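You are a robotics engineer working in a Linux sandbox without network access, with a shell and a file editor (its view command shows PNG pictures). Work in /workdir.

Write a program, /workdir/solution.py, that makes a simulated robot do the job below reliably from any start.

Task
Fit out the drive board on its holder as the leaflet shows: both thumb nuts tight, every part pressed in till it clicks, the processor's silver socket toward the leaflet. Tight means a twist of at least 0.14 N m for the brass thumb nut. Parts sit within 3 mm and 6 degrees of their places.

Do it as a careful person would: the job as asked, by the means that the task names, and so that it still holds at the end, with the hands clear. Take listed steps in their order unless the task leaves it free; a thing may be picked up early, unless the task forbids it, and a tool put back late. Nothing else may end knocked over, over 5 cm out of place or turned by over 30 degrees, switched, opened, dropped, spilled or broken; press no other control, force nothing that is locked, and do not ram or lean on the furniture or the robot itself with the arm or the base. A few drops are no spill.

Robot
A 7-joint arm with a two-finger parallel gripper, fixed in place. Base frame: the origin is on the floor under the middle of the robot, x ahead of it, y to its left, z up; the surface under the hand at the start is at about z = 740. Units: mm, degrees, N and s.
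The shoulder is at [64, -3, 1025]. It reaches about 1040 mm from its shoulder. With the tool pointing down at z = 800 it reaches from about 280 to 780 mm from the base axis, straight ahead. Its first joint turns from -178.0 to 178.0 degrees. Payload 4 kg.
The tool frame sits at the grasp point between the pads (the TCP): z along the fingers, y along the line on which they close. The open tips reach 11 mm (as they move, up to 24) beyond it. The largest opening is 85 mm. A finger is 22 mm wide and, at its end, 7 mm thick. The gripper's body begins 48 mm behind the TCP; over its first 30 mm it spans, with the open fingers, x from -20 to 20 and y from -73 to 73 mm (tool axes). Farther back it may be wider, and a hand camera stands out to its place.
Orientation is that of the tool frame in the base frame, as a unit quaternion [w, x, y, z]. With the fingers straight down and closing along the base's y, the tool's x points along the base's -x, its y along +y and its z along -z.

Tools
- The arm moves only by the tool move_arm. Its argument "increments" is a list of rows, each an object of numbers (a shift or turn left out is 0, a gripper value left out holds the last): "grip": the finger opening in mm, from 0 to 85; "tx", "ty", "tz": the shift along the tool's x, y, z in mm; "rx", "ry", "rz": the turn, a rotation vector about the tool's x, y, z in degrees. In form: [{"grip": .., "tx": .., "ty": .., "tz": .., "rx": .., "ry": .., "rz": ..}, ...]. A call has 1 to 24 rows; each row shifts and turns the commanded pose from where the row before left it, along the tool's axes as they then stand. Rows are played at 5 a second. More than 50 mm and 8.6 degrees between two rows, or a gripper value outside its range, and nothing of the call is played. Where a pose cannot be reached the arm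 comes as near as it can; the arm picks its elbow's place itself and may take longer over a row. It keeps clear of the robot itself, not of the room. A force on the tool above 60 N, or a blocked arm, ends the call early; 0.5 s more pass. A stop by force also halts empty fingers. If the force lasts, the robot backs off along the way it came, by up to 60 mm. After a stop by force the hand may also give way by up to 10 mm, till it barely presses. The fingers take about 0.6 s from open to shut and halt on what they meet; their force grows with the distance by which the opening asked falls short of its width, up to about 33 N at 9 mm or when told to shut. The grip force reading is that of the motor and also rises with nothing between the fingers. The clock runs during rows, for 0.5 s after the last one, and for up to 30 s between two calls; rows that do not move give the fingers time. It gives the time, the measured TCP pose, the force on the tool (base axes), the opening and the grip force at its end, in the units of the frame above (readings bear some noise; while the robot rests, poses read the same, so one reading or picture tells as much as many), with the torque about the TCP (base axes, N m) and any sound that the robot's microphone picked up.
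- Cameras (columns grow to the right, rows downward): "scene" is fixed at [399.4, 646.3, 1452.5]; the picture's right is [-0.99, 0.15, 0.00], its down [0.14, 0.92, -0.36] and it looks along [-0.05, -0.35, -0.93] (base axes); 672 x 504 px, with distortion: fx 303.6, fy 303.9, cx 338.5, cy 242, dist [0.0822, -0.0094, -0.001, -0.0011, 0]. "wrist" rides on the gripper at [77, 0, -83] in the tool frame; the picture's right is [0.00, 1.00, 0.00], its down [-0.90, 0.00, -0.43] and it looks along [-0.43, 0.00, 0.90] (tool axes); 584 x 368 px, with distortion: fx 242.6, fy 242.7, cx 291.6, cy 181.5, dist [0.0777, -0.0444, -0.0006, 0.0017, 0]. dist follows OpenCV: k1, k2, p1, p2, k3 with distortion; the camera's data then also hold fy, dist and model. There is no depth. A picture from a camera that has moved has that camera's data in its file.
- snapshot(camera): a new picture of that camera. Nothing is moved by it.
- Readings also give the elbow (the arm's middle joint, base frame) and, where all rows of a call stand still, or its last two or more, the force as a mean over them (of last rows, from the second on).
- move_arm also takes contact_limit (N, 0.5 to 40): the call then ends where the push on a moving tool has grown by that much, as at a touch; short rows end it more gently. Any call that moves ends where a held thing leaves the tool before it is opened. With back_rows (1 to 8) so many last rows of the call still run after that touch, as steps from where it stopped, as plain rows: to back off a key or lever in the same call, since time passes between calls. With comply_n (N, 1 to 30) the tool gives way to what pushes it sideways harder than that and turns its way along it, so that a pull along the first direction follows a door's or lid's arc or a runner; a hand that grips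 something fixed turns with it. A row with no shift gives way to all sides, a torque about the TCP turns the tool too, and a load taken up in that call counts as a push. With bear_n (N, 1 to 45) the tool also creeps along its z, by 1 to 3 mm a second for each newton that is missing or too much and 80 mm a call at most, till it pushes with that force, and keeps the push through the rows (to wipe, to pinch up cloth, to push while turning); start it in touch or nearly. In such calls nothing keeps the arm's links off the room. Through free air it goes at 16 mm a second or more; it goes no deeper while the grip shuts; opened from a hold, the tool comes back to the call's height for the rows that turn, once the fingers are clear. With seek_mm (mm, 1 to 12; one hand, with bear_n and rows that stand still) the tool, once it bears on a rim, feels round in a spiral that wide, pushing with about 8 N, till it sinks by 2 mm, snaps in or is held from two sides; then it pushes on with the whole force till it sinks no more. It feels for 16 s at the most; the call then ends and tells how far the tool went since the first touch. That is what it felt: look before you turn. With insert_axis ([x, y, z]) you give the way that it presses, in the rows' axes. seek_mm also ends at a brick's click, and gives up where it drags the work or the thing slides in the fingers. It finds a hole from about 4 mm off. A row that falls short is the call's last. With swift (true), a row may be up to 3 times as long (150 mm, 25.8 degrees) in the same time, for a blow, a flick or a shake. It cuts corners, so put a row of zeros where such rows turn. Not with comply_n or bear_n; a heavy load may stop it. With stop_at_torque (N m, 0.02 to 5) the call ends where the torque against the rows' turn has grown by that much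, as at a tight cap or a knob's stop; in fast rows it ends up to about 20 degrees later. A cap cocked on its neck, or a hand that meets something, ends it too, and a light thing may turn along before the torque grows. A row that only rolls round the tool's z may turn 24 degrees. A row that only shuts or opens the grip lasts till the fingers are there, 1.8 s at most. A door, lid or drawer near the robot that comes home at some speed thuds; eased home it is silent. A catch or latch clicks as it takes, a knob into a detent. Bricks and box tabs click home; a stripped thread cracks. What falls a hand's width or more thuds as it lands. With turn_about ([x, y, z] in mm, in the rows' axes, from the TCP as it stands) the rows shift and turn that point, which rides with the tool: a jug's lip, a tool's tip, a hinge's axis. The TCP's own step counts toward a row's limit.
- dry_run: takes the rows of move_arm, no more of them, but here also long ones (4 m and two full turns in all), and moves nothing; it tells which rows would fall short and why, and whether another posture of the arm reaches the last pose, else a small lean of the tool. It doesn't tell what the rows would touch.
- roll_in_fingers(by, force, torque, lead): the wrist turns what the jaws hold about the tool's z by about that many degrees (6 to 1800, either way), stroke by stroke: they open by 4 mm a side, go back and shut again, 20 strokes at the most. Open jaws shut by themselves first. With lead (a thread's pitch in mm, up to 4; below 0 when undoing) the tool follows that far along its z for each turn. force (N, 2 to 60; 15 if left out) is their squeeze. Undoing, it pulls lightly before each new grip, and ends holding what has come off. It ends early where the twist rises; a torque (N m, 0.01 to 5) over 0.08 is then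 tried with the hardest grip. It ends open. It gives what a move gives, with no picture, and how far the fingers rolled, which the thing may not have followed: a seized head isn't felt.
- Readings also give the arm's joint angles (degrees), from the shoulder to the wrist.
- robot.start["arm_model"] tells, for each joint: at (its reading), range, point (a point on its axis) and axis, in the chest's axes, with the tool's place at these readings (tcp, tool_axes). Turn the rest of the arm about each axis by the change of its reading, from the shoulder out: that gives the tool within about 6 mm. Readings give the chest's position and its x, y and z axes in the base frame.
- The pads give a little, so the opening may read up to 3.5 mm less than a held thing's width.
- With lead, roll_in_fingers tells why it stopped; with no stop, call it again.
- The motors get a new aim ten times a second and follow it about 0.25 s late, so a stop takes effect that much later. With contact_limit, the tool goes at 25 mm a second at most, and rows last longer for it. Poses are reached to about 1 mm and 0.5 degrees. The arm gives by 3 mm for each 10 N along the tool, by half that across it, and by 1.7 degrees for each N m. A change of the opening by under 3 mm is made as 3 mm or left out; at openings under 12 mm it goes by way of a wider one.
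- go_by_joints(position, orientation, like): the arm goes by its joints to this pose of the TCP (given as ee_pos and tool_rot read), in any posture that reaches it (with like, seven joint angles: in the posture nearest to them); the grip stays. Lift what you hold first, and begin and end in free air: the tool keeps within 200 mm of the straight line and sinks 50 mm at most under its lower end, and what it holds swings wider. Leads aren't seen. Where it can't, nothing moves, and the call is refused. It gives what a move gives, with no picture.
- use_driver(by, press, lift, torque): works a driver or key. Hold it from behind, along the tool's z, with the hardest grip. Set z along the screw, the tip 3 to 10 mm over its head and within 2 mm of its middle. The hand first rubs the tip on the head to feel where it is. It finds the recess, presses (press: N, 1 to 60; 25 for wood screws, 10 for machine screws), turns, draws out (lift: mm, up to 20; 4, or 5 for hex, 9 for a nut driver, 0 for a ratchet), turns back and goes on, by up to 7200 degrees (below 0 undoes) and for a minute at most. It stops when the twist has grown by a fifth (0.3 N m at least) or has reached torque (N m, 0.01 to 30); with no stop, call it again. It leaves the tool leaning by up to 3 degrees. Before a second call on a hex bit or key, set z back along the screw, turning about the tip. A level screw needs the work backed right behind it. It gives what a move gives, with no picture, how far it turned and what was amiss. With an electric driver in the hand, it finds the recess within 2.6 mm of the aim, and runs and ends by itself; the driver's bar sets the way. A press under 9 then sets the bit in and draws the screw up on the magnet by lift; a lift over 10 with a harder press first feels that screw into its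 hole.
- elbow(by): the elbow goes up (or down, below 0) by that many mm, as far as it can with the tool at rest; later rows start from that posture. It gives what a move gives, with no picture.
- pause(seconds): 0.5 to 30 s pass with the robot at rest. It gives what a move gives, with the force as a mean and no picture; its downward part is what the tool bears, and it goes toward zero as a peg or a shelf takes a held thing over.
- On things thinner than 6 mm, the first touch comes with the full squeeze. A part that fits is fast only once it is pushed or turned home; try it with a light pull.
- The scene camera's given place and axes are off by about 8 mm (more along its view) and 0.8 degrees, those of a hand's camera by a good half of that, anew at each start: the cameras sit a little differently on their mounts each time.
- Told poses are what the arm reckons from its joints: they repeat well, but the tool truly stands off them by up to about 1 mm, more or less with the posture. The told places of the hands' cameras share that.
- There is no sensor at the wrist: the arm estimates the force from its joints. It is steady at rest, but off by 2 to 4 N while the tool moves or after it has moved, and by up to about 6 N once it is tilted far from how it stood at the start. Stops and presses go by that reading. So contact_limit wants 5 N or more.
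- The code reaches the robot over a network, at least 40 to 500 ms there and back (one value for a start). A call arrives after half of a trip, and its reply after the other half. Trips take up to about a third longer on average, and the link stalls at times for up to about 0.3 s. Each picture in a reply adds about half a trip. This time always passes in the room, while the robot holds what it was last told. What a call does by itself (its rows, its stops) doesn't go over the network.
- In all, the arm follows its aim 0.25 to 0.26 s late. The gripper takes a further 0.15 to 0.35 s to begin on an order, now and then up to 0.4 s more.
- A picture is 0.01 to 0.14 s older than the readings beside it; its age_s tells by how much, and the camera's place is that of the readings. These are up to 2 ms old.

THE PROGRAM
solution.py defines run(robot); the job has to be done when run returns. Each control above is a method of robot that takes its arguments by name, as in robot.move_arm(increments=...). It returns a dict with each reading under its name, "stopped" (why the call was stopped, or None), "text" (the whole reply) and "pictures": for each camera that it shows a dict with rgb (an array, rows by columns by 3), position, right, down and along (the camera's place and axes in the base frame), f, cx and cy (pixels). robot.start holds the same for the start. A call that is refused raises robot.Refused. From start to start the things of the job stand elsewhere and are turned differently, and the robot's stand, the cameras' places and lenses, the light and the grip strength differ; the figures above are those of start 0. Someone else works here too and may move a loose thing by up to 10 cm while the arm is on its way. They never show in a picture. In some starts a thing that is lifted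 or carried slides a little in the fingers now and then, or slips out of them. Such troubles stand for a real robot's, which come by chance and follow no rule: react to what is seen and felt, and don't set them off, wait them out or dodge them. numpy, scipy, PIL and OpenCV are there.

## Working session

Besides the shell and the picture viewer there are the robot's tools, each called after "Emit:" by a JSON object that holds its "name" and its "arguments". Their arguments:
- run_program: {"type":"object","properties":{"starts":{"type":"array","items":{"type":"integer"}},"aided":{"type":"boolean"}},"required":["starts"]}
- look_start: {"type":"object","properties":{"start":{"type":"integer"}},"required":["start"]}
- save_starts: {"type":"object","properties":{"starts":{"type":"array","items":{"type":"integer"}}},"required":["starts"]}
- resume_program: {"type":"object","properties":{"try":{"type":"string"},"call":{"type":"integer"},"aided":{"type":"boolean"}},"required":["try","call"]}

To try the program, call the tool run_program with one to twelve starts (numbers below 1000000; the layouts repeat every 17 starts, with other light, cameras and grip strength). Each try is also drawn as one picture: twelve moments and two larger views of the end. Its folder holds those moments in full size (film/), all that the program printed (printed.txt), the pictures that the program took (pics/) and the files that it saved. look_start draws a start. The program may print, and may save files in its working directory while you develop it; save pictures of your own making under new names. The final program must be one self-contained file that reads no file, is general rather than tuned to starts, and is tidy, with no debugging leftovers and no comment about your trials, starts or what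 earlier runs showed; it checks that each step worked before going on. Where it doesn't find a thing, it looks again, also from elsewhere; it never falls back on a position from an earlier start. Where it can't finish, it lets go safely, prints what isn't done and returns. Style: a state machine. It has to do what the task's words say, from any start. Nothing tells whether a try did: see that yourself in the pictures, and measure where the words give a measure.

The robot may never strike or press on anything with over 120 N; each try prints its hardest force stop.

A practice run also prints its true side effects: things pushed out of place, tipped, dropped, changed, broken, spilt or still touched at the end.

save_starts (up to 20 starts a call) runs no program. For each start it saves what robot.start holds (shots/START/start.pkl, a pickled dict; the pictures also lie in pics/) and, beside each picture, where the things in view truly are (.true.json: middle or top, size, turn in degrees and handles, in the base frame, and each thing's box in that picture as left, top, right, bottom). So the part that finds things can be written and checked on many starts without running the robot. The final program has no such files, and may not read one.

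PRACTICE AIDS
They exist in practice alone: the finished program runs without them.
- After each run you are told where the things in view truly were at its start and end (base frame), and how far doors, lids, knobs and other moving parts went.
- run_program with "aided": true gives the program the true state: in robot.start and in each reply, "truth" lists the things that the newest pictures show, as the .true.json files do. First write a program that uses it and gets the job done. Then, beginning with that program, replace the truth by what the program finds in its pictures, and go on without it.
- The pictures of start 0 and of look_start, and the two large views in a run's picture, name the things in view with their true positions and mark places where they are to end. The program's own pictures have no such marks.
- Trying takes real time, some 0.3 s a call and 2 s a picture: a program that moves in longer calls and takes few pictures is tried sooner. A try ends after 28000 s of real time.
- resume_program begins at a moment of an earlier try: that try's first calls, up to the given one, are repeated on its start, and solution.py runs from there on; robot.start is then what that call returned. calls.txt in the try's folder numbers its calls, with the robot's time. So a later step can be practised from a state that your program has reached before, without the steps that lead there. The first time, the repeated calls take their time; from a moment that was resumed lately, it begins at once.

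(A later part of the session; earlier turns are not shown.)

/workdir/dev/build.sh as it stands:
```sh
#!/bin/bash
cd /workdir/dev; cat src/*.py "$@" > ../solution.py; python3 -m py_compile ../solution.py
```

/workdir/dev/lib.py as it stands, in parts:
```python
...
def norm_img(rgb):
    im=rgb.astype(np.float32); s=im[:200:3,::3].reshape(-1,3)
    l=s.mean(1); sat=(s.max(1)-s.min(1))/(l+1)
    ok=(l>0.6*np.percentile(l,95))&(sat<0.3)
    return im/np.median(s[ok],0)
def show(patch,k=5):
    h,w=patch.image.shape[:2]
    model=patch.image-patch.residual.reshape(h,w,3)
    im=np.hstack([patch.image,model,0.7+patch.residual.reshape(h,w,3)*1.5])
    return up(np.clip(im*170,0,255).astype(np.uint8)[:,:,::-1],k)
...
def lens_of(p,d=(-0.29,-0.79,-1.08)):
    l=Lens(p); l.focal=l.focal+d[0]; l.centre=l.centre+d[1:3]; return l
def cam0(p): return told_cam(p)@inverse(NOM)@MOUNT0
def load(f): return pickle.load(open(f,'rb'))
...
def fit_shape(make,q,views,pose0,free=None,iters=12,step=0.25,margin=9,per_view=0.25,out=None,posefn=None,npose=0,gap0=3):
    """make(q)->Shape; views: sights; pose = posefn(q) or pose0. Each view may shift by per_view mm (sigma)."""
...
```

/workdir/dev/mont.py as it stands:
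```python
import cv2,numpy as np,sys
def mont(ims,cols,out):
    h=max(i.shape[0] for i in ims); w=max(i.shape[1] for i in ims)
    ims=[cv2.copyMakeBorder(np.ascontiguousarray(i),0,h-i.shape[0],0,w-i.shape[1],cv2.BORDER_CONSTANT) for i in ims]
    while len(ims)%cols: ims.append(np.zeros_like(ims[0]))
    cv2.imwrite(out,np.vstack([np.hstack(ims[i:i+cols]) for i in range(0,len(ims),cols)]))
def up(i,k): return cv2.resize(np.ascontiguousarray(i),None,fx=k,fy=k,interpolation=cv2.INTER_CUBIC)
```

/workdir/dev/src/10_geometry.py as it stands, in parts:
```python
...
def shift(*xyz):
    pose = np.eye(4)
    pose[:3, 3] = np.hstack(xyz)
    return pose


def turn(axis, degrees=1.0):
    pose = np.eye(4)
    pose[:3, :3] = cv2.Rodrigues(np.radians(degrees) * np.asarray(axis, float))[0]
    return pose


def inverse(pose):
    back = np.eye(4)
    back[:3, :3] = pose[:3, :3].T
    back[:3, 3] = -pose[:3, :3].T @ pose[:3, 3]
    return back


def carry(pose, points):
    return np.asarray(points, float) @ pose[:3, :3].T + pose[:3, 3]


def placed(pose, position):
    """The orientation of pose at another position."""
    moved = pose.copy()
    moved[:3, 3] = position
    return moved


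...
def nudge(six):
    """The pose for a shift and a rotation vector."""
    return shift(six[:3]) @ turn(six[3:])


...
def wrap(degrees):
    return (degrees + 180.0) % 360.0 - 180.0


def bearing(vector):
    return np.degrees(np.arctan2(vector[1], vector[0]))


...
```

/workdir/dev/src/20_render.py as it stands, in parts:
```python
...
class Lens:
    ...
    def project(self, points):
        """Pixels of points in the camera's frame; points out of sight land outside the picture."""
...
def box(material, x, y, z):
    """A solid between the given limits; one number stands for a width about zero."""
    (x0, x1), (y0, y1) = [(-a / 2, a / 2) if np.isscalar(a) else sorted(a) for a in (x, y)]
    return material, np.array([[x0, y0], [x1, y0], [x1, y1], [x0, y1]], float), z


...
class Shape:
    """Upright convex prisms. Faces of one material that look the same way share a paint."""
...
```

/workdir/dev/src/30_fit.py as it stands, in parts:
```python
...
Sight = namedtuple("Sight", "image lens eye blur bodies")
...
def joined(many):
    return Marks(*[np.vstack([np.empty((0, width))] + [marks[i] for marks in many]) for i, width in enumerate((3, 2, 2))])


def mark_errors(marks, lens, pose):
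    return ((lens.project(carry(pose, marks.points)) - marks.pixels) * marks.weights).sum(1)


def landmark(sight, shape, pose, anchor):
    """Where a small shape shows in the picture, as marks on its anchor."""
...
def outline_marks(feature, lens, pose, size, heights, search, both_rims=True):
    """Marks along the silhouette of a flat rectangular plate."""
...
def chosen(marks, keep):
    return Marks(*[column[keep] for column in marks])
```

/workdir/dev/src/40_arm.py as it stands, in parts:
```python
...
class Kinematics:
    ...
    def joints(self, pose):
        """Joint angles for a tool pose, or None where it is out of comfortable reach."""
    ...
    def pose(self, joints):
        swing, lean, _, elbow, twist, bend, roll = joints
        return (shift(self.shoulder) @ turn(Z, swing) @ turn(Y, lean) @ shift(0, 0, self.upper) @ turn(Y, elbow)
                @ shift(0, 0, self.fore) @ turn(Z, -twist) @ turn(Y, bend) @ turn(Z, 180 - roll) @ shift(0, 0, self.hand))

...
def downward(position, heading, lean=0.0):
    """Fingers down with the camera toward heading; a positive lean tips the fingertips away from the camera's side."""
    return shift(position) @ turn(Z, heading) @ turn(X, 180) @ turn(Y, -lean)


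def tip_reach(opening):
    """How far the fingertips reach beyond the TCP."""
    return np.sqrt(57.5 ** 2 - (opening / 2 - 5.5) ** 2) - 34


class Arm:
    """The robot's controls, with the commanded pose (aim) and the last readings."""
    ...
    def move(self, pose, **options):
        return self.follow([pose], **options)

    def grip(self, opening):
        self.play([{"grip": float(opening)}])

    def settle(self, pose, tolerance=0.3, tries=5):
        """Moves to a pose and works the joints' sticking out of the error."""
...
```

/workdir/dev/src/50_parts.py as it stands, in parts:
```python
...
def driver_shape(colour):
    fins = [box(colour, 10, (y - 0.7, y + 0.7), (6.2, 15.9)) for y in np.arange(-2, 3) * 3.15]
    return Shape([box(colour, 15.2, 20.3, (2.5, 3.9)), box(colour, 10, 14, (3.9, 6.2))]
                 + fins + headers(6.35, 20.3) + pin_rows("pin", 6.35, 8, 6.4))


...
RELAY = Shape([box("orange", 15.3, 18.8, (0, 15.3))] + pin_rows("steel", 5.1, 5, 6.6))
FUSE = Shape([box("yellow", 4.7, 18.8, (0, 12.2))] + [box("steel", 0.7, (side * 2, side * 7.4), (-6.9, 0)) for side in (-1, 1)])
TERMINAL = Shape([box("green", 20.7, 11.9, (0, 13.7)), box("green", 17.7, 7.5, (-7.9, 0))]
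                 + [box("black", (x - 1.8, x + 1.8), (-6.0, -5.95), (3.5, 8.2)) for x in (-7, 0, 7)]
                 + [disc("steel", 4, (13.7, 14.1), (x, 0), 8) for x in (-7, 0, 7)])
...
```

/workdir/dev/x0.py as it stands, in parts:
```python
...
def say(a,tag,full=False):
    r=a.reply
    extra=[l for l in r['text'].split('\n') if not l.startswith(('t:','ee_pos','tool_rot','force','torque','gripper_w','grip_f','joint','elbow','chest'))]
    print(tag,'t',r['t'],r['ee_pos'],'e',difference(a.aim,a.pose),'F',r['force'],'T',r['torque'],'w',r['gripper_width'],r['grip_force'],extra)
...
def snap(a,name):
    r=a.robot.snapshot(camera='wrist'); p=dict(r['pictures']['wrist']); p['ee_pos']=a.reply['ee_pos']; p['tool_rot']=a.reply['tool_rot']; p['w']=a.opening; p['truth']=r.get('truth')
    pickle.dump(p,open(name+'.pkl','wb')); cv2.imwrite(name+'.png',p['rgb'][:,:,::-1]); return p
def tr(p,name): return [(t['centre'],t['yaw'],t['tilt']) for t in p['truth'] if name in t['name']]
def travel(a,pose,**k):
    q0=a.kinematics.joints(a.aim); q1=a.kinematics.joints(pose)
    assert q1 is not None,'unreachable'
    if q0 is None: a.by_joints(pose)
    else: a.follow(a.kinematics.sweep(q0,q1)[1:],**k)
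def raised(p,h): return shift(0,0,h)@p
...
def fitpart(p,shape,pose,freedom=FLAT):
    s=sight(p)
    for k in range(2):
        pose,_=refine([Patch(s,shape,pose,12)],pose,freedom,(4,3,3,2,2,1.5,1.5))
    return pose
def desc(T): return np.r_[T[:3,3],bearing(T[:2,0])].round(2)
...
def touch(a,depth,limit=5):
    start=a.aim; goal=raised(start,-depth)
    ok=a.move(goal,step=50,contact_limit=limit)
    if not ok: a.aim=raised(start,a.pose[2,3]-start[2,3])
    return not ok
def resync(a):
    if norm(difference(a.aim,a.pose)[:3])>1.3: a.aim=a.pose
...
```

View /workdir/dev/m0.png

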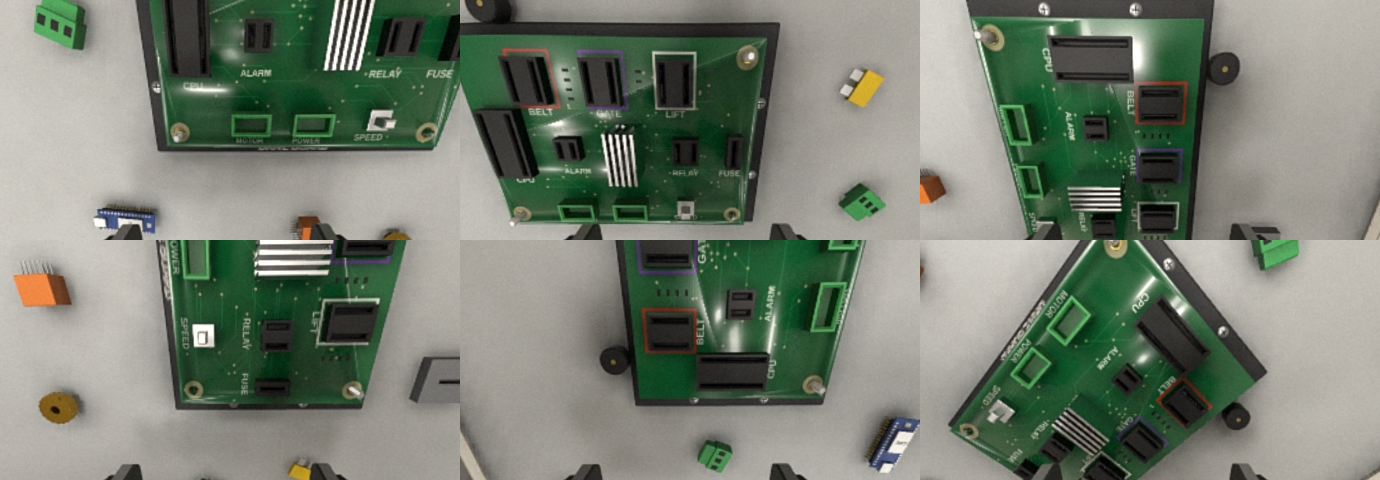

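```bash
cd /workdir/dev; cat > q8.py <<'EOF'
from lib import *
files=sorted(glob.glob('../runs/015*/v*.pkl'))
B0=shift(569.9,195.7,759.0)@turn(Z,-90)
P=[load(f) for f in files]; IM=[norm_img(p['rgb']) for p in P]; L=[lens_of(p) for p in P]
T0=[inverse(cam0(p))@B0 for p in P]; T=[t.copy() for t in T0]
def two(q,single=False):
    x,y,w,l,h,sx,sw,sl=q
    return Shape([box('black',(x-w/2,x+w/2),(y-l/2,y+l/2),(0,h))]+[box('rubber',(x+s*sx-sw/2,x+s*sx+sw/2),(y-sl/2,y+sl/2),(h,h+0.02)) for s in ((-1,1) if not single else (1,))])
def frame(q):
    x,y,w,l,h,t=q
    return Shape([box('green',(x-w/2,x+w/2),(y+s*l/2,y+s*(l/2-t)),(0,h)) for s in (-1,1)]+[box('green',(x+s*w/2,x+s*(w/2-t)),(y-l/2+t,y+l/2-t),(0,h)) for s in (-1,1)])
def pot(q):
    x,y,w,h,a,b,H=q
    return Shape([box('steel',(x-w/2,x+w/2),(y-w/2,y+w/2),(0,h)),box('white',(x-a/2,x+a/2),(y-b/2,y+b/2),(h,H))])
S={'red':[-44,40,19.2,24.4,8.5,6.35,2.9,19.4],'purple':[-4,40,19.2,24.4,8.5,6.35,2.9,19.4],'white':[36,40,19.2,24.4,8.5,6.35,2.9,19.4],'cpu':[-66,3,22,42,8.2,7.62,3,38],'buzz':[-30,1,14,14,8,3.8,3.2,10],'relay':[42,1,16.4,16.4,8.2,5,3.1,12.8],'fuse':[72,1,9.5,20.6,9,0,3.8,16.8],'t1':[-32,-42,23.1,13.1,9.3,2],'t2':[4,-42,23.1,13.1,9.3,2],'pot':[42,-42,12,6,5,5,16]}
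mk=lambda n:(frame if n[0]=='t' else pot if n=='pot' else (lambda q:two(q,True)) if n=='fuse' else two)
def seen(k,c): u=L[k].project(carry(T[k],c)); return 25<u[0]<560 and 20<u[1]<205
def poses(use):
    for k in range(len(P)):
        s=Sight(IM[k],L[k],T[k],0.65,())
        f=IM[k][...,1]-0.5*IM[k][...,0]-0.5*IM[k][...,2]
        M=[outline_marks(-f*3,L[k],T[k],np.array([170,120]),(-1.6,0),3,False)]
        if use:
            for n,q in S.items():
                if n!='pot' and seen(k,[q[0],q[1],8]): M.append(landmark(s,mk(n)(q),np.eye(4),np.array([q[0],q[1],6.])))
        M=joined(M); M=chosen(M,M.pixels[:,1]<215)
        r=least_squares(lambda d:np.r_[mark_errors(M,L[k],T0[k]@nudge(d)),d/[1,1,1,.2,.2,.3]],np.zeros(6),loss='cauchy'); T[k]=T0[k]@nudge(r.x)
        if use!=1: print(k,r.x,len(M.points),np.median(abs(r.fun)).round(2))
poses(0); poses(0)
MISFIT=0.1
for it in range(3):
    ims=[]
    for n,q in S.items():
        V=[Sight(IM[k],L[k],T[k],0.65,()) for k in range(len(P)) if seen(k,[q[0],q[1],8])]
        print(n,len(V),end=' ')
        S[n],pts=fit_shape(mk(n),q,V,np.eye(4),free=[0,1,2,3,4,6,7] if n=='fuse' else None,per_view=0.3 if it==0 else 0.1,iters=6); ims+=[show(p,2) for p in pts[:3]]
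    poses(1 if it<2 else 2)
mont(ims,3,'a.png'); pickle.dump((files,T,S),open('q8.pkl','wb'))
EOF
time python3 q8.py
```

```text
0 [-0.14 -0.18  0.28  0.07  0.03 -0.35] 49 0.43
1 [-0.19 -0.02  0.09  0.04  0.02 -0.34] 60 0.26
2 [-0.12 -0.18  0.33  0.02 -0.03 -0.05] 48 0.31
3 [ 0.25 -0.3   0.09  0.01  0.03 -0.24] 60 0.3
4 [-0.34 -0.51 -0.74 -0.02 -0.13 -0.48] 52 0.33
5 [-0.23 -0.59  0.04 -0.01  0.09 -0.25] 53 0.27
6 [-0.15 -0.82 -0.3  -0.02 -0.02 -0.29] 46 0.29
7 [-0.13 -0.81  0.11  0.01  0.   -0.16] 45 0.21
8 [-0.16  0.28  0.06 -0.06 -0.   -0.33] 44 0.46
9 [ 0.19 -0.12  0.46 -0.   -0.04 -0.38] 43 0.16
10 [ 0.44  0.1  -0.16  0.02 -0.17 -0.32] 58 0.27
11 [ 0.2  -0.04  0.15 -0.08 -0.28 -0.3 ] 58 0.26
12 [ 0.23 -0.09  0.07 -0.01 -0.05 -0.33] 54 0.25
13 [-0.   -0.68 -0.29 -0.07 -0.04 -0.32] 52 0.28
14 [-0.29 -0.8  -0.18 -0.02 -0.14 -0.26] 56 0.29
15 [-0.16 -0.51  0.07 -0.04  0.19 -0.27] 49 0.22
16 [-0.25 -0.59  0.   -0.08 -0.15 -0.29] 50 0.34
0 [-0.12 -0.2   0.31  0.1   0.04 -0.35] 48 0.42
1 [-0.2  -0.02  0.11  0.03  0.02 -0.34] 60 0.25
2 [-0.12 -0.25  0.37  0.03 -0.07 -0.1 ] 48 0.35
3 [ 0.22 -0.3   0.08  0.    0.03 -0.25] 60 0.32
4 [-0.29 -0.55 -0.63 -0.05 -0.03 -0.42] 56 0.31
5 [-0.24 -0.6   0.05 -0.01  0.07 -0.26] 55 0.26
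6 [-0.14 -0.87 -0.24 -0.03  0.   -0.24] 46 0.24
7 [-0.13 -0.83  0.12  0.01  0.01 -0.14] 45 0.19
8 [-0.15  0.3   0.06 -0.06  0.02 -0.29] 44 0.42
9 [ 0.2  -0.09  0.47 -0.01 -0.03 -0.36] 44 0.17
10 [ 0.46  0.1  -0.14  0.01 -0.13 -0.31] 58 0.29
11 [ 0.22 -0.04  0.17 -0.06 -0.25 -0.33] 58 0.24
12 [ 0.22 -0.11  0.05 -0.01 -0.07 -0.35] 51 0.25
13 [-0.03 -0.66 -0.3  -0.1  -0.04 -0.33] 52 0.26
14 [-0.3  -0.78 -0.22 -0.01 -0.14 -0.26] 55 0.29
15 [-0.17 -0.53  0.14 -0.04  0.22 -0.26] 52 0.19
16 [-0.26 -0.62 -0.05 -0.09 -0.23 -0.27] 49 0.27
red 9 cost 6073 q [-43.78  38.37  19.11  24.67   9.08   6.34   3.19  19.86] off 0.35
purple 8 cost 4910 q [-4.07 38.08 19.   24.44  8.64  6.38  3.05 20.05] off 0.15
white 10 cost 12058 q [35.81 38.47 19.58 25.44  8.8   6.34  3.46 20.25] off 0.3
cpu 10 cost 8363 q [-65.82   2.48  21.56  41.48   8.42   7.65   3.44  38.26] off 0.32
buzz 11 cost 2411 q [-30.07  -0.06  13.97  13.79   7.84   3.83   3.21  10.17] off 0.13
relay 12 cost 3873 q [41.99 -1.1  16.46 16.53  8.09  5.03  3.37 13.02] off 0.09
fuse 11 cost 3291 q [71.97 -1.09  9.48 20.96  8.9   0.    3.9  16.94] off 0.15
t1 10 cost 5933 q [-32.06 -44.13  23.11  13.09   8.87   2.08] off 0.16
t2 10 cost 5038 q [  3.97 -43.98  23.05  13.07   9.11   2.03] off 0.16
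pot 10 cost 5173 q [ 41.81 -42.14  11.74   6.06   5.36   4.12  16.19] off 0.12
red 9 cost 5736 q [-43.92  37.74  19.19  24.47   8.98   6.34   3.14  20.03] off 0.11
purple 9 cost 4879 q [-4.1  37.91 19.02 24.22  8.49  6.38  3.02 20.12] off 0.05
white 10 cost 11386 q [35.81 38.23 19.67 25.51  8.56  6.34  3.4  20.37] off 0.26
cpu 10 cost 8279 q [-65.92   2.08  21.5   41.44   8.39   7.66   3.48  38.3 ] off 0.1
buzz 11 cost 2335 q [-30.11  -0.02  13.92  13.76   7.91   3.83   3.24  10.18] off 0.06
relay 12 cost 3872 q [42.01 -1.08 16.46 16.56  8.06  5.02  3.34 12.93] off 0.05
fuse 11 cost 3330 q [71.96 -1.1   9.41 20.9   9.13  0.    3.92 16.87] off 0.05
t1 10 cost 5905 q [-32.11 -44.09  23.06  13.05   8.97   2.01] off 0.07
t2 10 cost 4992 q [  3.98 -44.09  23.05  13.05   9.09   2.  ] off 0.06
pot 10 cost 5149 q [ 41.87 -42.09  11.71   6.13   5.38   4.11  16.27] off 0.08
red 9 cost 5789 q [-43.91  37.74  19.19  24.45   9.     6.34   3.12  19.99] off 0.12
purple 9 cost 4854 q [-4.08 37.9  19.02 24.18  8.51  6.38  3.01 20.14] off 0.05
white 10 cost 11569 q [35.82 38.18 19.69 25.48  8.47  6.35  3.39 20.24] off 0.24
cpu 10 cost 8300 q [-65.97   2.1   21.52  41.42   8.31   7.65   3.48  38.37] off 0.07
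buzz 11 cost 2307 q [-30.1   -0.01  13.91  13.73   7.93   3.82   3.24  10.18] off 0.04
relay 12 cost 3880 q [42.02 -1.09 16.47 16.57  8.05  5.03  3.34 12.92] off 0.04
fuse 11 cost 3288 q [72.   -1.09  9.45 20.92  9.03  0.    3.91 16.86] off 0.05
t1 10 cost 5894 q [-32.13 -44.08  23.07  13.05   9.03   2.  ] off 0.04
t2 10 cost 4980 q [  3.97 -44.08  23.05  13.03   9.12   1.98] off 0.05
pot 10 cost 5139 q [ 41.87 -42.08  11.7    6.16   5.37   4.1   16.26] off 0.08
0 [-0.03 -0.19  0.36  0.1   0.12 -0.35] 60 0.48
1 [-0.18 -0.03  0.12 -0.02  0.01 -0.3 ] 74 0.28
2 [-0.14 -0.42  0.41  0.24 -0.08 -0.28] 60 0.42
3 [ 0.09 -0.32  0.57 -0.53 -0.04 -0.31] 74 0.33
4 [-0.1  -0.61 -0.46 -0.06  0.15 -0.25] 66 0.34
5 [-0.24 -0.57  0.15 -0.03  0.02 -0.2 ] 67 0.33
6 [-0.2  -0.87 -0.2  -0.09 -0.06 -0.21] 52 0.29
7 [-0.16 -0.82  0.1  -0.02 -0.04 -0.12] 51 0.25
8 [ 0.07  0.31 -0.2   0.06  0.32 -0.15] 52 0.44
9 [ 0.21 -0.07  0.54 -0.02 -0.05 -0.3 ] 52 0.2
10 [ 0.41  0.01 -0.19  0.07 -0.29 -0.32] 68 0.31
11 [ 0.21  0.04  0.11 -0.24 -0.22 -0.4 ] 68 0.33
12 [ 0.13 -0.08  0.15 -0.14 -0.14 -0.4 ] 64 0.28
13 [ 0.1  -0.63 -0.32 -0.3   0.11 -0.27] 63 0.3
14 [-0.22 -0.72 -0.32 -0.06 -0.07 -0.25] 65 0.37
15 [-0.19 -0.53  0.03 -0.02  0.1  -0.28] 67 0.3
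16 [-0.26 -0.57  0.04 -0.15 -0.11 -0.29] 60 0.34
real	0m17.770s
user	0m17.705s
sys	0m0.220s
```

```bash
cd /workdir/dev; sed -n 122,142p ../runs/014*/calls.txt | paste - - - -; cat > x2.py <<'EOF'
def run(robot):
    a=Arm(robot); K=a.kinematics
    p=snap(a,'h'); t=tr(p,'buzzer'); print(t,tr(p,'drive board'),desc(a.pose))
    yaw=t[0][1]; z0=793.0
    C=downward([570.2,225.6,z0+10],bearing(a.pose[:2,0])+wrap(90-yaw))
    travel(a,C); a.settle(C); p=snap(a,'h'); print(tr(p,'buzzer'),desc(a.pose))
    for d in [(x,0) for x in (-1.5,-.75,0,.75,1.5,2.25)]+[(0.5,y) for y in (-2,-1.3,-.7,0.7,1.3,2)]:
        a.settle(shift(*d,0)@C,tries=2); touch(a,9); z1=a.pose[2,3]-z0; xy=a.pose[:2,3]-C[:2,3]
        a.move(raised(a.aim,-3.5)); print(d,xy,round(z1,1),'->',a.pose[:2,3]-C[:2,3],round(a.pose[2,3]-z0,1),a.force,a.reply.get('heard'))
        a.move(placed(a.aim,[*a.aim[:2,3],z0+10]))
    p=snap(a,'h'); print(tr(p,'buzzer'),desc(a.pose))
EOF
./build.sh x0.py x2.py
```

```text
122 378.0 s move_arm	123 378.9 s move_arm	124 380.4 s move_arm	125 380.6 s snapshot
126 382.0 s move_arm	127 383.0 s move_arm	128 384.0 s move_arm	129 385.0 s move_arm
130 386.6 s move_arm	131 388.1 s move_arm	132 388.4 s snapshot	133 390.0 s move_arm
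134 393.1 s move_arm	135 394.1 s move_arm	136 395.2 s move_arm	137 396.2 s move_arm
138 397.2 s move_arm	139 398.3 s move_arm	140 399.2 s move_arm	141 399.5 s snapshot
142 401.0 s move_arm			
```

Emit:
{"name": "resume_program", "arguments": {"try": "014_start0", "call": 140, "aided": true}}

```text
start 0: the program ran to its end; ended at 487 s after 78 calls; force stops 0; side effects: db buzzer is still touched; picture: runs/016_start0/film.png
truly, at the start (base frame, mm): green drive board middle [566.0, 505.0, 754.0], turned -119.0 degrees; brass thumb nut middle [700.0, 376.0, 747.0], turned 135.0 degrees; brass thumb nut middle [422.0, 102.0, 747.0], turned -146.0 degrees; blue processor module middle [446.0, 322.0, 747.0], turned -7.0 degrees; red motor driver middle [600.0, -82.0, 747.0], turned 89.0 degrees; purple motor driver middle [343.0, 4.0, 747.0], turned 10.0 degrees; white motor driver middle [767.0, -50.0, 747.0], turned 148.0 degrees; orange relay middle [435.0, 178.0, 748.0], turned 92.0 degrees; round buzzer middle [645.0, 256.0, 749.0], turned 141.0 degrees; yellow fuse middle [604.0, 44.0, 742.0], turned 67.0 degrees; green terminal block middle [579.0, 333.0, 746.0], turned -114.0 degrees; green terminal block middle [521.0, 21.0, 746.0], turned 51.0 degrees; grey speed knob middle [639.0, -82.0, 748.0], turned 28.0 degrees
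truly, at the end (base frame, mm): green drive board middle [570.0, 195.0, 772.0], turned -90.0 degrees; brass thumb nut middle [700.0, 376.0, 747.0], turned 135.0 degrees; brass thumb nut middle [519.0, 271.0, 767.0], turned -178.0 degrees; blue processor module middle [574.0, 261.0, 769.0], turned -90.0 degrees; red motor driver middle [600.0, -82.0, 747.0], turned 89.0 degrees; purple motor driver middle [343.0, 4.0, 747.0], turned 10.0 degrees; white motor driver middle [767.0, -50.0, 747.0], turned 148.0 degrees; orange relay middle [435.0, 178.0, 748.0], turned 92.0 degrees; round buzzer middle [571.0, 227.0, 781.0], turned 90.0 degrees; yellow fuse middle [604.0, 44.0, 742.0], turned 67.0 degrees; green terminal block middle [579.0, 333.0, 746.0], turned -114.0 degrees; green terminal block middle [521.0, 21.0, 746.0], turned 51.0 degrees; grey speed knob middle [639.0, -82.0, 748.0], turned 28.0 degrees; grey fuse stand middle [690.0, 120.0, 744.0], turned -90.0 degrees; board leaflet middle [871.0, 194.0, 873.0], turned -87.0 degrees; small gripper middle [515.0, -155.0, 801.0], turned -90.0 degrees
[([570.0, 225.0, 781.0], -163.0, 0)] [([570.0, 195.0, 772.0], -90.0, 0)] [569.2  224.9  803.6   60.26]
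[([571.0, 226.0, 780.0], 91.0, 1)] [570.3  225.5  802.8  -46.67]
(-1.5, 0) [-0.9  0.4] 7.0 -> [-0.8  0.5] 7.0 [ 0.5 -0.5  4.4] None
(-0.75, 0) [-0.6  0.5] 6.8 -> [-0.6  0.6] 6.8 [-0.1 -0.1  4.5] None
(0, 0) [0.3 0. ] 6.7 -> [0.4 0. ] 6.7 [2.1 0.3 5.7] None
(0.75, 0) [ 0.8 -0.2] 6.8 -> [ 0.9 -0.2] 6.8 [ 0.  -1.5  2.9] None
(1.5, 0) [ 1.2 -0.1] 6.6 -> [1.2 0.2] 6.6 [-0.9  0.9  4.1] None
(2.25, 0) [2.5 0.1] 6.6 -> [2.9 0.3] 6.6 [ 0.6 -0.1  2.3] None
(0.5, -2) [ 0.8 -2.6] 6.3 -> [ 0.9 -2.5] 6.3 [ 1.1 -0.5  2.1] None
(0.5, -1.3) [ 0.  -1.2] 5.1 -> [ 0.  -1.2] 5.1 [1.5 1.  4.1] None
(0.5, -0.7) [ 0.4 -0.8] 5.4 -> [ 0.4 -0.7] 5.4 [-0.7 -1.3  4.9] None
(0.5, 0.7) [0.7 0.6] 6.5 -> [0.7 0.7] 6.5 [ 0.2 -0.6  5.8] None
(0.5, 1.3) [1.  1.7] 6.3 -> [0.8 1.6] 6.3 [0.7 0.2 4.6] None
(0.5, 2) [0.5 1.7] 6.1 -> [0.6 1.7] 6.0 [ 1.2 -0.6  5.5] None
[([571.0, 227.0, 781.0], 90.0, 0)] [570.6  227.5  803.7  -46.67]
```

```bash
cd /workdir/dev; cat > x2.py <<'EOF'
def run(robot):
    a=Arm(robot); K=a.kinematics
    p=snap(a,'h'); t=tr(p,'buzzer'); print(t,tr(p,'drive board'),desc(a.pose))
    yaw=t[0][1]; z0=793.0
    C=downward([569.6,224.6,z0+10],bearing(a.pose[:2,0])+wrap(90-yaw))
    travel(a,C); a.settle(C); p=snap(a,'h'); print(tr(p,'buzzer'),desc(a.pose))
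    for d in [(x,0) for x in (0,-1.8,-1.2,-.6,0,.6,1.2,1.8)]+[(0,y) for y in (-1.8,-1.2,-.6,0.6,1.2)]:
        a.settle(shift(*d,0)@C,tries=3,tolerance=0.2); touch(a,9); z1=a.pose[2,3]-z0; xy=a.pose[:2,3]-C[:2,3]
        a.move(raised(a.aim,-4.5)); print(d,xy,round(z1,1),'->',a.pose[:2,3]-C[:2,3],round(a.pose[2,3]-z0,1),a.force,a.reply.get('heard'))
        a.move(placed(a.aim,[*a.aim[:2,3],z0+10]))
    p=snap(a,'h2'); print(tr(p,'buzzer'),desc(a.pose))
EOF
./build.sh x0.py x2.py; python3 -c "
from lib import *
ims=[]
for f in sorted(glob.glob('../runs/005_start0/buzz*.pkl')):
    p=load(f); u=lens_of(p).project(carry(inverse(cam0(p)),[645,257,749])).astype(int)
    print(f,cam0(p)[:3,3]-[645,257,749]); ims.append(up(np.clip(p['rgb'][max(0,u[1]-28):u[1]+28,u[0]-28:u[0]+28,::-1]*1.5,0,255).astype(np.uint8),5))
for f in ('v00','v08'):
    p=load('../runs/015_start0/'+f+'.pkl'); u=lens_of(p).project(carry(inverse(cam0(p)),[569.6,225.8,767])).astype(int)
    ims.append(up(np.clip(p['rgb'][max(0,u[1]-28):u[1]+28,u[0]-28:u[0]+28,::-1]*3.0,0,255).astype(np.uint8),5))
mont(ims,5,'m0.png')"
```

```text
../runs/005_start0/buzz_0.pkl [ 87.49 -74.67  91.92]
../runs/005_start0/buzz_2.pkl [-87.68  74.05  90.95]
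../runs/005_start0/buzz_3.pkl [-75.36 -86.97  91.04]
../runs/005_start0/buzz_top.pkl [  4.01  -2.7  146.11]
```

Emit:
{"name": "resume_program", "arguments": {"try": "014_start0", "call": 140, "aided": true}}

```text
start 0: the program ran to its end; ended at 505 s after 96 calls; force stops 0; side effects: db buzzer is still touched; picture: runs/017_start0/film.png
truly, at the start (base frame, mm): green drive board middle [566.0, 505.0, 754.0], turned -119.0 degrees; brass thumb nut middle [700.0, 376.0, 747.0], turned 135.0 degrees; brass thumb nut middle [422.0, 102.0, 747.0], turned -146.0 degrees; blue processor module middle [446.0, 322.0, 747.0], turned -7.0 degrees; red motor driver middle [600.0, -82.0, 747.0], turned 89.0 degrees; purple motor driver middle [343.0, 4.0, 747.0], turned 10.0 degrees; white motor driver middle [767.0, -50.0, 747.0], turned 148.0 degrees; orange relay middle [435.0, 178.0, 748.0], turned 92.0 degrees; round buzzer middle [645.0, 256.0, 749.0], turned 141.0 degrees; yellow fuse middle [604.0, 44.0, 742.0], turned 67.0 degrees; green terminal block middle [579.0, 333.0, 746.0], turned -114.0 degrees; green terminal block middle [521.0, 21.0, 746.0], turned 51.0 degrees; grey speed knob middle [639.0, -82.0, 748.0], turned 28.0 degrees
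truly, at the end (base frame, mm): green drive board middle [570.0, 195.0, 772.0], turned -90.0 degrees; brass thumb nut middle [700.0, 376.0, 747.0], turned 135.0 degrees; brass thumb nut middle [519.0, 271.0, 767.0], turned -178.0 degrees; blue processor module middle [574.0, 261.0, 769.0], turned -90.0 degrees; red motor driver middle [600.0, -82.0, 747.0], turned 89.0 degrees; purple motor driver middle [343.0, 4.0, 747.0], turned 10.0 degrees; white motor driver middle [767.0, -50.0, 747.0], turned 148.0 degrees; orange relay middle [435.0, 178.0, 748.0], turned 92.0 degrees; round buzzer middle [570.0, 225.0, 780.0], turned 90.0 degrees; yellow fuse middle [604.0, 44.0, 742.0], turned 67.0 degrees; green terminal block middle [579.0, 333.0, 746.0], turned -114.0 degrees; green terminal block middle [521.0, 21.0, 746.0], turned 51.0 degrees; grey fuse stand middle [690.0, 120.0, 744.0], turned -90.0 degrees; board leaflet middle [871.0, 194.0, 873.0], turned -87.0 degrees; small gripper middle [515.0, -155.0, 801.0], turned -90.0 degrees; wooden gripper stand middle [515.0, -155.0, 786.0], turned -90.0 degrees
[([570.0, 225.0, 781.0], -163.0, 0)] [([570.0, 195.0, 772.0], -90.0, 0)] [569.2  224.9  803.6   60.26]
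[([570.0, 225.0, 780.0], 91.0, 1)] [568.8  224.6  802.3  -46.67]
(0, 0) [0.3 0.2] 5.4 -> [0.4 0.3] 1.8 [2.9 0.5 2. ] None
(-1.8, 0) [-0.2 -0.1] 1.7 -> [-0.2  0. ] 1.5 [ 1.9 -0.1  6. ] None
(-1.2, 0) [-0.6 -0.2] 1.7 -> [-0.7 -0.2] 1.5 [ 0.6 -1.7  5.5] None
(-0.6, 0) [-0.3 -0.2] 1.5 -> [-0.4 -0.2] 1.4 [ 1.1 -0.4  6.6] None
(0, 0) [0.1 0. ] 1.5 -> [0.1 0.1] 1.2 [-1.5 -1.2  5.8] None
(0.6, 0) [0.  0.2] 2.1 -> [0.1 0.2] 1.8 [-0.3 -0.9  7.6] None
(1.2, 0) [0.4 0. ] 6.0 -> [0.6 0.1] 6.1 [-3.8 -1.6  5.8] None
(1.8, 0) [2.3 1. ] 6.7 -> [2.3 0.9] 6.7 [0.  0.5 7.1] None
(0, -1.8) [ 0.1 -2. ] 6.8 -> [ 0.3 -2. ] 6.8 [ 0.2 -1.9  7.8] None
(0, -1.2) [ 0.6 -1. ] 6.7 -> [ 0.7 -1. ] 6.7 [-1.2 -1.3  6. ] None
(0, -0.6) [-0.4  0.1] 1.2 -> [0.  0.2] 1.0 [-1.9 -1.5  8.7] None
(0, 0.6) [-0.1 -0.1] 1.3 -> [0.2 0.1] 1.1 [-0.2  0.   6.1] None
(0, 1.2) [0.2 1.5] 6.7 -> [0.2 1.5] 6.7 [ 1.2 -0.1  5.7] None
[([570.0, 225.0, 780.0], 90.0, 0)] [569.6  225.   803.   -46.77]
```

View /workdir/dev/m0.png

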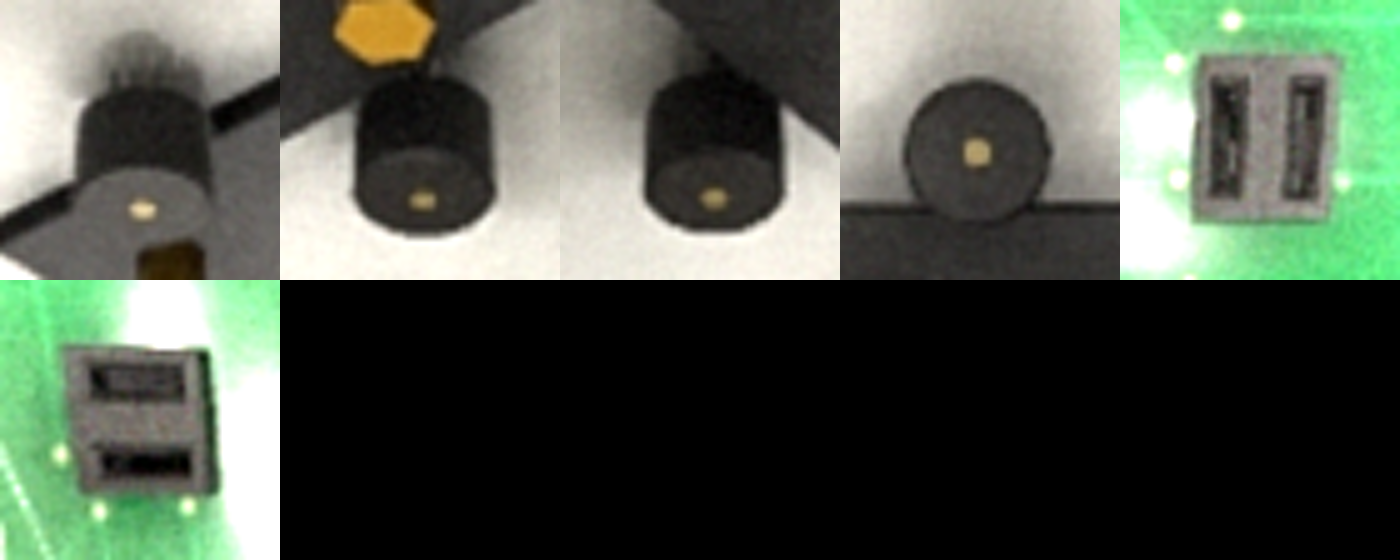

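```bash
cd /workdir/dev; cat > x2.py <<'EOF'
def leaned(tip,heading,lean,w):
    G=downward(tip,heading,lean); return G@shift(0,0,-tip_reach(w))
def standup(a,shape,P,name,w,axis,c,lean,tilt,floor,spot,wide=12,dest=None):
    # P lying pose, c: tip centre in the part frame
    def G(P): return leaned(carry(P,c),bearing(P[:2,2]),lean,w)
    V=downward(carry(P,c)+[0,0,60],bearing(P[:2,2]))@shift(-40,0,0)
    travel(a,raised(a.aim,30)); travel(a,V,opening=w+wide); resync(a); p=snap(a,name+'0')
    P=fitpart(p,shape,P); print(name,P[:3,3],bearing(P[:2,2]))
    a.move(G(P)@shift(0,0,-30)); a.settle(G(P),tries=2); say(a,'at'); a.grip(w-4); a.grip(0); say(a,'grip'); p=snap(a,name+'1')
    hold=inverse(a.pose)@P; hold[1,3]=0
    a.move(raised(a.aim,60),step=25)
    best=None
    for yaw in range(-180,180,15) if dest is None else (0,180):
        U=shift(*spot,740+floor)@turn(Z,yaw) if dest is None else dest@turn(Z,yaw)
        T=U@inverse(hold); q=a.kinematics.joints(T); q2=a.kinematics.joints(raised(T,50))
        if q is None or q2 is None: continue
        cost=abs(q[5]-80)+0.3*abs(q[6])+0.2*abs(q[4])
        if best is None or cost<best[0]: best=cost,T,q,yaw
    _,T,q,yaw=best; print('place',q,yaw)
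    travel(a,raised(T,50)); say(a,'over'); print(a.angles); a.settle(raised(T,8),tries=3); p=snap(a,name+'2'); print(tr(p,name))
    touch(a,11); say(a,'touch'); print(a.pose[2,3]-T[2,3])
    a.grip(w+8); a.move(a.aim@shift(0,0,-25)); a.move(raised(a.aim,50)); p=snap(a,name+'3'); print(tr(p,name))
def run(robot):
    a=Arm(robot); K=a.kinematics
    travel(a,downward([430,430,830],0),opening=18); resync(a)
    for lean,h in ((50,-60),(55,-60),(60,-60),(-60,120),(-70,120),(-76,120)):
        G=leaned([400,440,740+11*abs(np.sin(np.radians(lean)))],h,lean,18)
        if K.joints(G) is None: print('no',lean); continue
        travel(a,raised(G,40)); touch(a,45); print(lean,a.pose[2,3]-G[2,3],a.force,a.angles); a.move(raised(G,60))
    P=shift(434,176.3,747.6)@turn(Z,272)@turn(Y,90)@shift(0,0,-7.6)
    standup(a,RELAY,P,'relay',18.8,1,[0,0,6],38,0,6.6,(420,230))
    P=shift(523.5,19.3,745.9)@turn(Z,231)@turn(X,-90)@shift(0,0,-6.8)
    standup(a,TERMINAL,P,'terminal',20.7,0,[0,-2,5],38,0,7.9,(420,160))
    P=shift(600,-83,747.7)@turn(Z,89)@turn(Y,103)@shift(0,0,-3.9)
    standup(a,driver_shape('red'),P,'red',20.3,1,[-0.5,0,4.5],42,0,6.4,(420,90))
    P=shift(601.4,42.7,742.3)@turn(Z,247)@turn(Y,90)@shift(0,0,-6.1)
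    standup(a,FUSE,P,'fuse',18.8,1,[-3.9,0,2.5],30,0,6.4,None,dest=shift(569.6,195.8,759)@turn(Z,-90.25)@shift(72,-1,9+3))
EOF
./build.sh x0.py x2.py
```

```text
(no output)
```

Emit:
{"name": "resume_program", "arguments": {"try": "013_start0", "call": 122, "aided": true}}

```text
start 0: the program crashed; ended at 510 s after 77 calls; force stops 0; side effects: db driver x is still touched; picture: runs/018_start0/film.png
truly, at the start (base frame, mm): green drive board middle [566.0, 505.0, 754.0], turned -119.0 degrees; brass thumb nut middle [700.0, 376.0, 747.0], turned 135.0 degrees; brass thumb nut middle [422.0, 102.0, 747.0], turned -146.0 degrees; blue processor module middle [446.0, 322.0, 747.0], turned -7.0 degrees; red motor driver middle [600.0, -82.0, 747.0], turned 89.0 degrees; purple motor driver middle [343.0, 4.0, 747.0], turned 10.0 degrees; white motor driver middle [767.0, -50.0, 747.0], turned 148.0 degrees; orange relay middle [435.0, 178.0, 748.0], turned 92.0 degrees; round buzzer middle [645.0, 256.0, 749.0], turned 141.0 degrees; yellow fuse middle [604.0, 44.0, 742.0], turned 67.0 degrees; green terminal block middle [579.0, 333.0, 746.0], turned -114.0 degrees; green terminal block middle [521.0, 21.0, 746.0], turned 51.0 degrees; grey speed knob middle [639.0, -82.0, 748.0], turned 28.0 degrees
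truly, at the end (base frame, mm): green drive board middle [570.0, 195.0, 772.0], turned -90.0 degrees; brass thumb nut middle [700.0, 376.0, 747.0], turned 135.0 degrees; brass thumb nut middle [519.0, 271.0, 767.0], turned -178.0 degrees; blue processor module middle [574.0, 261.0, 769.0], turned -90.0 degrees; red motor driver middle [599.0, -82.0, 808.0], turned 86.0 degrees; purple motor driver middle [343.0, 4.0, 747.0], turned 10.0 degrees; white motor driver middle [767.0, -50.0, 747.0], turned 148.0 degrees; orange relay middle [420.0, 230.0, 751.0], turned 105.0 degrees; round buzzer middle [645.0, 256.0, 749.0], turned 141.0 degrees; yellow fuse middle [604.0, 44.0, 742.0], turned 67.0 degrees; green terminal block middle [579.0, 333.0, 746.0], turned -114.0 degrees; green terminal block middle [420.0, 161.0, 751.0], turned -134.0 degrees; grey speed knob middle [639.0, -82.0, 748.0], turned 28.0 degrees; servo controller middle [605.0, -155.0, 751.0], turned -90.0 degrees; small gripper middle [515.0, -155.0, 801.0], turned -90.0 degrees; wooden gripper stand middle [515.0, -155.0, 786.0], turned -90.0 degrees
 [0.08, 0.33, 0.17] w 19.2 32.7 ['mean force: [3.31, -0.86, 0.2]']
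place [  58.87   63.88    0.     79.64   35.28   80.27 -154.15] -75
over t 451.2 [415.0, 248.2, 817.1] e [-0.53  0.11 -0.57  0.19  0.19  0.34] F [2.1, -0.4, 0.7] T [0.05, 0.38, -0.16] w 19.2 32.8 []
[  73.1   60.7   26.3   81.2   17.1   76.7 -136.7]
[([420.0, 230.0, 759.0], 105.0, 1)]
touch t 457.3 [415.4, 247.8, 767.3] e [-0.09  0.25 -0.12 -0.22 -0.1   0.16] F [3.7, 1.2, 1.1] T [-0.04, 0.35, -0.39] w 19.2 32.6 ["stopped in row 1: the force on the tool changed by as much as was asked; the commanded pose now lies on the row's line, as far along as the tool got"]
0.1295148091567171
[([420.0, 230.0, 751.0], 105.0, 0)]
terminal [518.02  24.06 745.9 ] -39.388404102142154
at t 472.9 [533.0, 11.5, 766.1] e [-0.77  0.35 -0.61  0.12  0.33 -0.22] F [2.2, 0.2, -2.2] T [0.07, 0.3, 0.05] w 32.9 0.1 []
grip t 475.6 [533.0, 11.5, 766.1] e [-0.77  0.35 -0.61  0.12  0.33 -0.22] F [2.3, 0.2, -2.3] T [0.07, 0.32, 0.05] w 20.8 32.1 ['mean force: [2.23, 0.2, -2.28]']
place [ -2.8   62.55   0.    83.73 -32.62  79.34 157.82] 45
over t 486.7 [433.9, 146.6, 817.2] e [ 0.35  0.34  0.86 -0.13 -0.16  0.23] F [2.7, -0.7, -1.6] T [0.13, 0.15, 0.2] w 20.8 32.3 []
[-33.9  79.3 -68.2  83.4  22.3  77.9 106. ]
[([579.0, 333.0, 746.0], -114.0, 90), ([420.0, 160.0, 761.0], -134.0, 0)]
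touch t 492.4 [434.5, 146.1, 765.8] e [ 1.69  0.47 -0.08  0.14  0.06 -0.2 ] F [1.5, 0.6, 1.4] T [-0.05, 0.29, 0.2] w 20.8 32.3 []
-1.6487957006928582
[([579.0, 333.0, 746.0], -114.0, 90), ([420.0, 161.0, 751.0], -134.0, 0)]
red [598.89 -84.07 748.58] 89.07411286627452
at t 505.1 [599.4, -63.8, 765.5] e [ 0.28 -0.32 -0.44  0.16 -0.02  0.07] F [2.1, -0.7, 0.9] T [0.25, 0.21, -0.2] w 32.9 0.1 []
grip t 508.1 [599.4, -63.8, 765.4] e [ 0.35 -0.32 -0.37  0.13  0.01 -0.  ] F [2.5, -0.9, 1.0] T [0.25, 0.2, -0.23] w 20.5 31.6 ['mean force: [2.53, -0.88, 0.85]']
Traceback (most recent call last):
  File "solution.py", line 643, in run
    standup(a,driver_shape('red'),P,'red',20.3,1,[-0.5,0,4.5],42,0,6.4,(420,90))
    ~~~~~~~^^^^^^^^^^^^^^^^^^^^^^^^^^^^^^^^^^^^^^^^^^^^^^^^^^^^^^^^^^^^^^^^^^^^^
  File "solution.py", line 627, in standup
    _,T,q,yaw=best; print('place',q,yaw)
    ^^^^^^^^^
TypeError: cannot unpack non-iterable NoneType object
```

```bash
cd /workdir; cat runs/018*/printed.txt | cut -c1-170
```

```text
50 -0.7634633071918415 [ 3.9 -0.8 -2. ] [ 15.3  61.7 -16.1  90.4 -50.6  48.8 -42.7]
55 -0.22856368287386886 [ 2.7 -0.7 -0.6] [ 12.3  64.6 -18.   89.8 -52.3  51.  -38.9]
60 10.777030853807673 [ 2.6  1.7 -1.6] [  9.9  66.7 -19.4  88.3 -52.8  54.9 -37.5]
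-60 -0.5229691461922812 [ 0.2  1.  -0.6] [ -8.5  83.9 -57.5  87.    0.5  39.4 104.3]
-70 1.562374192973607 [2.5 0.6 0.2] [-11.9  92.5 -61.5  83.4  -0.1  44.5 110. ]
-76 14.267376319825871 [1.7 0.7 0.1] [-13.5  97.  -64.3  81.3  -1.1  48.3 112.5]
relay [434.23 182.85 747.6 ] -87.07902357514615
at t 440.8 [435.2, 162.4, 765.6] e [ 0.59  0.04  0.27  0.12  0.31 -0.23] F [3.3, -0.6, 0.0] T [0.08, 0.33, 0.18] w 30.7 0.2 []
grip t 443.7 [435.1, 162.3, 765.7] e [ 0.6   0.14  0.13  0.12  0.31 -0.23] F [3.3, -0.9, 0.2] T [0.08, 0.33, 0.17] w 19.2 32.7 ['mean force: [3.31, -0.86, 0.2]']
place [  58.87   63.88    0.     79.64   35.28   80.27 -154.15] -75
over t 451.2 [415.0, 248.2, 817.1] e [-0.53  0.11 -0.57  0.19  0.19  0.34] F [2.1, -0.4, 0.7] T [0.05, 0.38, -0.16] w 19.2 32.8 []
[  73.1   60.7   26.3   81.2   17.1   76.7 -136.7]
[([420.0, 230.0, 759.0], 105.0, 1)]
touch t 457.3 [415.4, 247.8, 767.3] e [-0.09  0.25 -0.12 -0.22 -0.1   0.16] F [3.7, 1.2, 1.1] T [-0.04, 0.35, -0.39] w 19.2 32.6 ["stopped in row 1: the force on the tool
0.1295148091567171
[([420.0, 230.0, 751.0], 105.0, 0)]
terminal [518.02  24.06 745.9 ] -39.388404102142154
at t 472.9 [533.0, 11.5, 766.1] e [-0.77  0.35 -0.61  0.12  0.33 -0.22] F [2.2, 0.2, -2.2] T [0.07, 0.3, 0.05] w 32.9 0.1 []
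grip t 475.6 [533.0, 11.5, 766.1] e [-0.77  0.35 -0.61  0.12  0.33 -0.22] F [2.3, 0.2, -2.3] T [0.07, 0.32, 0.05] w 20.8 32.1 ['mean force: [2.23, 0.2, -2.28]']
place [ -2.8   62.55   0.    83.73 -32.62  79.34 157.82] 45
over t 486.7 [433.9, 146.6, 817.2] e [ 0.35  0.34  0.86 -0.13 -0.16  0.23] F [2.7, -0.7, -1.6] T [0.13, 0.15, 0.2] w 20.8 32.3 []
[-33.9  79.3 -68.2  83.4  22.3  77.9 106. ]
[([579.0, 333.0, 746.0], -114.0, 90), ([420.0, 160.0, 761.0], -134.0, 0)]
touch t 492.4 [434.5, 146.1, 765.8] e [ 1.69  0.47 -0.08  0.14  0.06 -0.2 ] F [1.5, 0.6, 1.4] T [-0.05, 0.29, 0.2] w 20.8 32.3 []
-1.6487957006928582
[([579.0, 333.0, 746.0], -114.0, 90), ([420.0, 161.0, 751.0], -134.0, 0)]
red [598.89 -84.07 748.58] 89.07411286627452
at t 505.1 [599.4, -63.8, 765.5] e [ 0.28 -0.32 -0.44  0.16 -0.02  0.07] F [2.1, -0.7, 0.9] T [0.25, 0.21, -0.2] w 32.9 0.1 []
grip t 508.1 [599.4, -63.8, 765.4] e [ 0.35 -0.32 -0.37  0.13  0.01 -0.  ] F [2.5, -0.9, 1.0] T [0.25, 0.2, -0.23] w 20.5 31.6 ['mean force: [2.53, -0.88, 0.85]']
Traceback (most recent call last):
  File "solution.py", line 643, in run
    standup(a,driver_shape('red'),P,'red',20.3,1,[-0.5,0,4.5],42,0,6.4,(420,90))
    ~~~~~~~^^^^^^^^^^^^^^^^^^^^^^^^^^^^^^^^^^^^^^^^^^^^^^^^^^^^^^^^^^^^^^^^^^^^^
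  File "solution.py", line 627, in standup
    _,T,q,yaw=best; print('place',q,yaw)
    ^^^^^^^^^
TypeError: cannot unpack non-iterable NoneType object
```

```bash
cd /workdir/dev; tail -2 ../runs/018*/calls.txt; python3 - <<'EOF'
s=open('x2.py').read()
s=s[:s.index('def run(robot)')]
s=s.replace("    best=None\n","    putup(a,hold,name,w,floor,spot,dest)\ndef putup(a,hold,name,w,floor,spot,dest=None):\n    best=None\n")
s+='''def run(robot):
    a=Arm(robot); K=a.kinematics
    P=shift(598.89,-84.07,748.58)@turn(Z,89.07)@turn(Y,103)
    hold=inverse(raised(a.pose,-60))@P; hold[1,3]=0
    putup(a,hold,'red',20.3,6.4,(620,-20))
    B=shift(569.6,195.6,759)@turn(Z,-90.25)
    P=shift(601.4,42.7,742.3)@turn(Z,247)@turn(Y,90)@shift(0,0,-6.1)
    standup(a,FUSE,P,'fuse',18.8,1,[-4.6,0,3],38,0,6.4,None,dest=B@shift(72,-1,9+3))
    travel(a,downward(carry(B,[72,-1,70]),0),opening=0); resync(a); touch(a,40); say(a,'down')
    for i in range(9):
        a.move(raised(a.aim,-2.5)); say(a,'push')
        if a.force[2]>25: break
    a.move(raised(a.aim,50),opening=50); p=snap(a,'c8'); print(tr(p,'yellow'))
'''
s=s.replace("c,lean,tilt","c,lean,tilt").replace("[-4.6,0,3]","[-5.3,0,3]")
open('x2.py','w').write(s)
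EOF
./build.sh x0.py x2.py
```

```text
198 508.4 s snapshot
199 509.9 s move_arm
```

```bash
cd /workdir/dev; sed -i 's/\[-5.3,0,3\]/[-5.0,0,1.3]/' x2.py; ./build.sh x0.py x2.py
```

```text
(no output)
```

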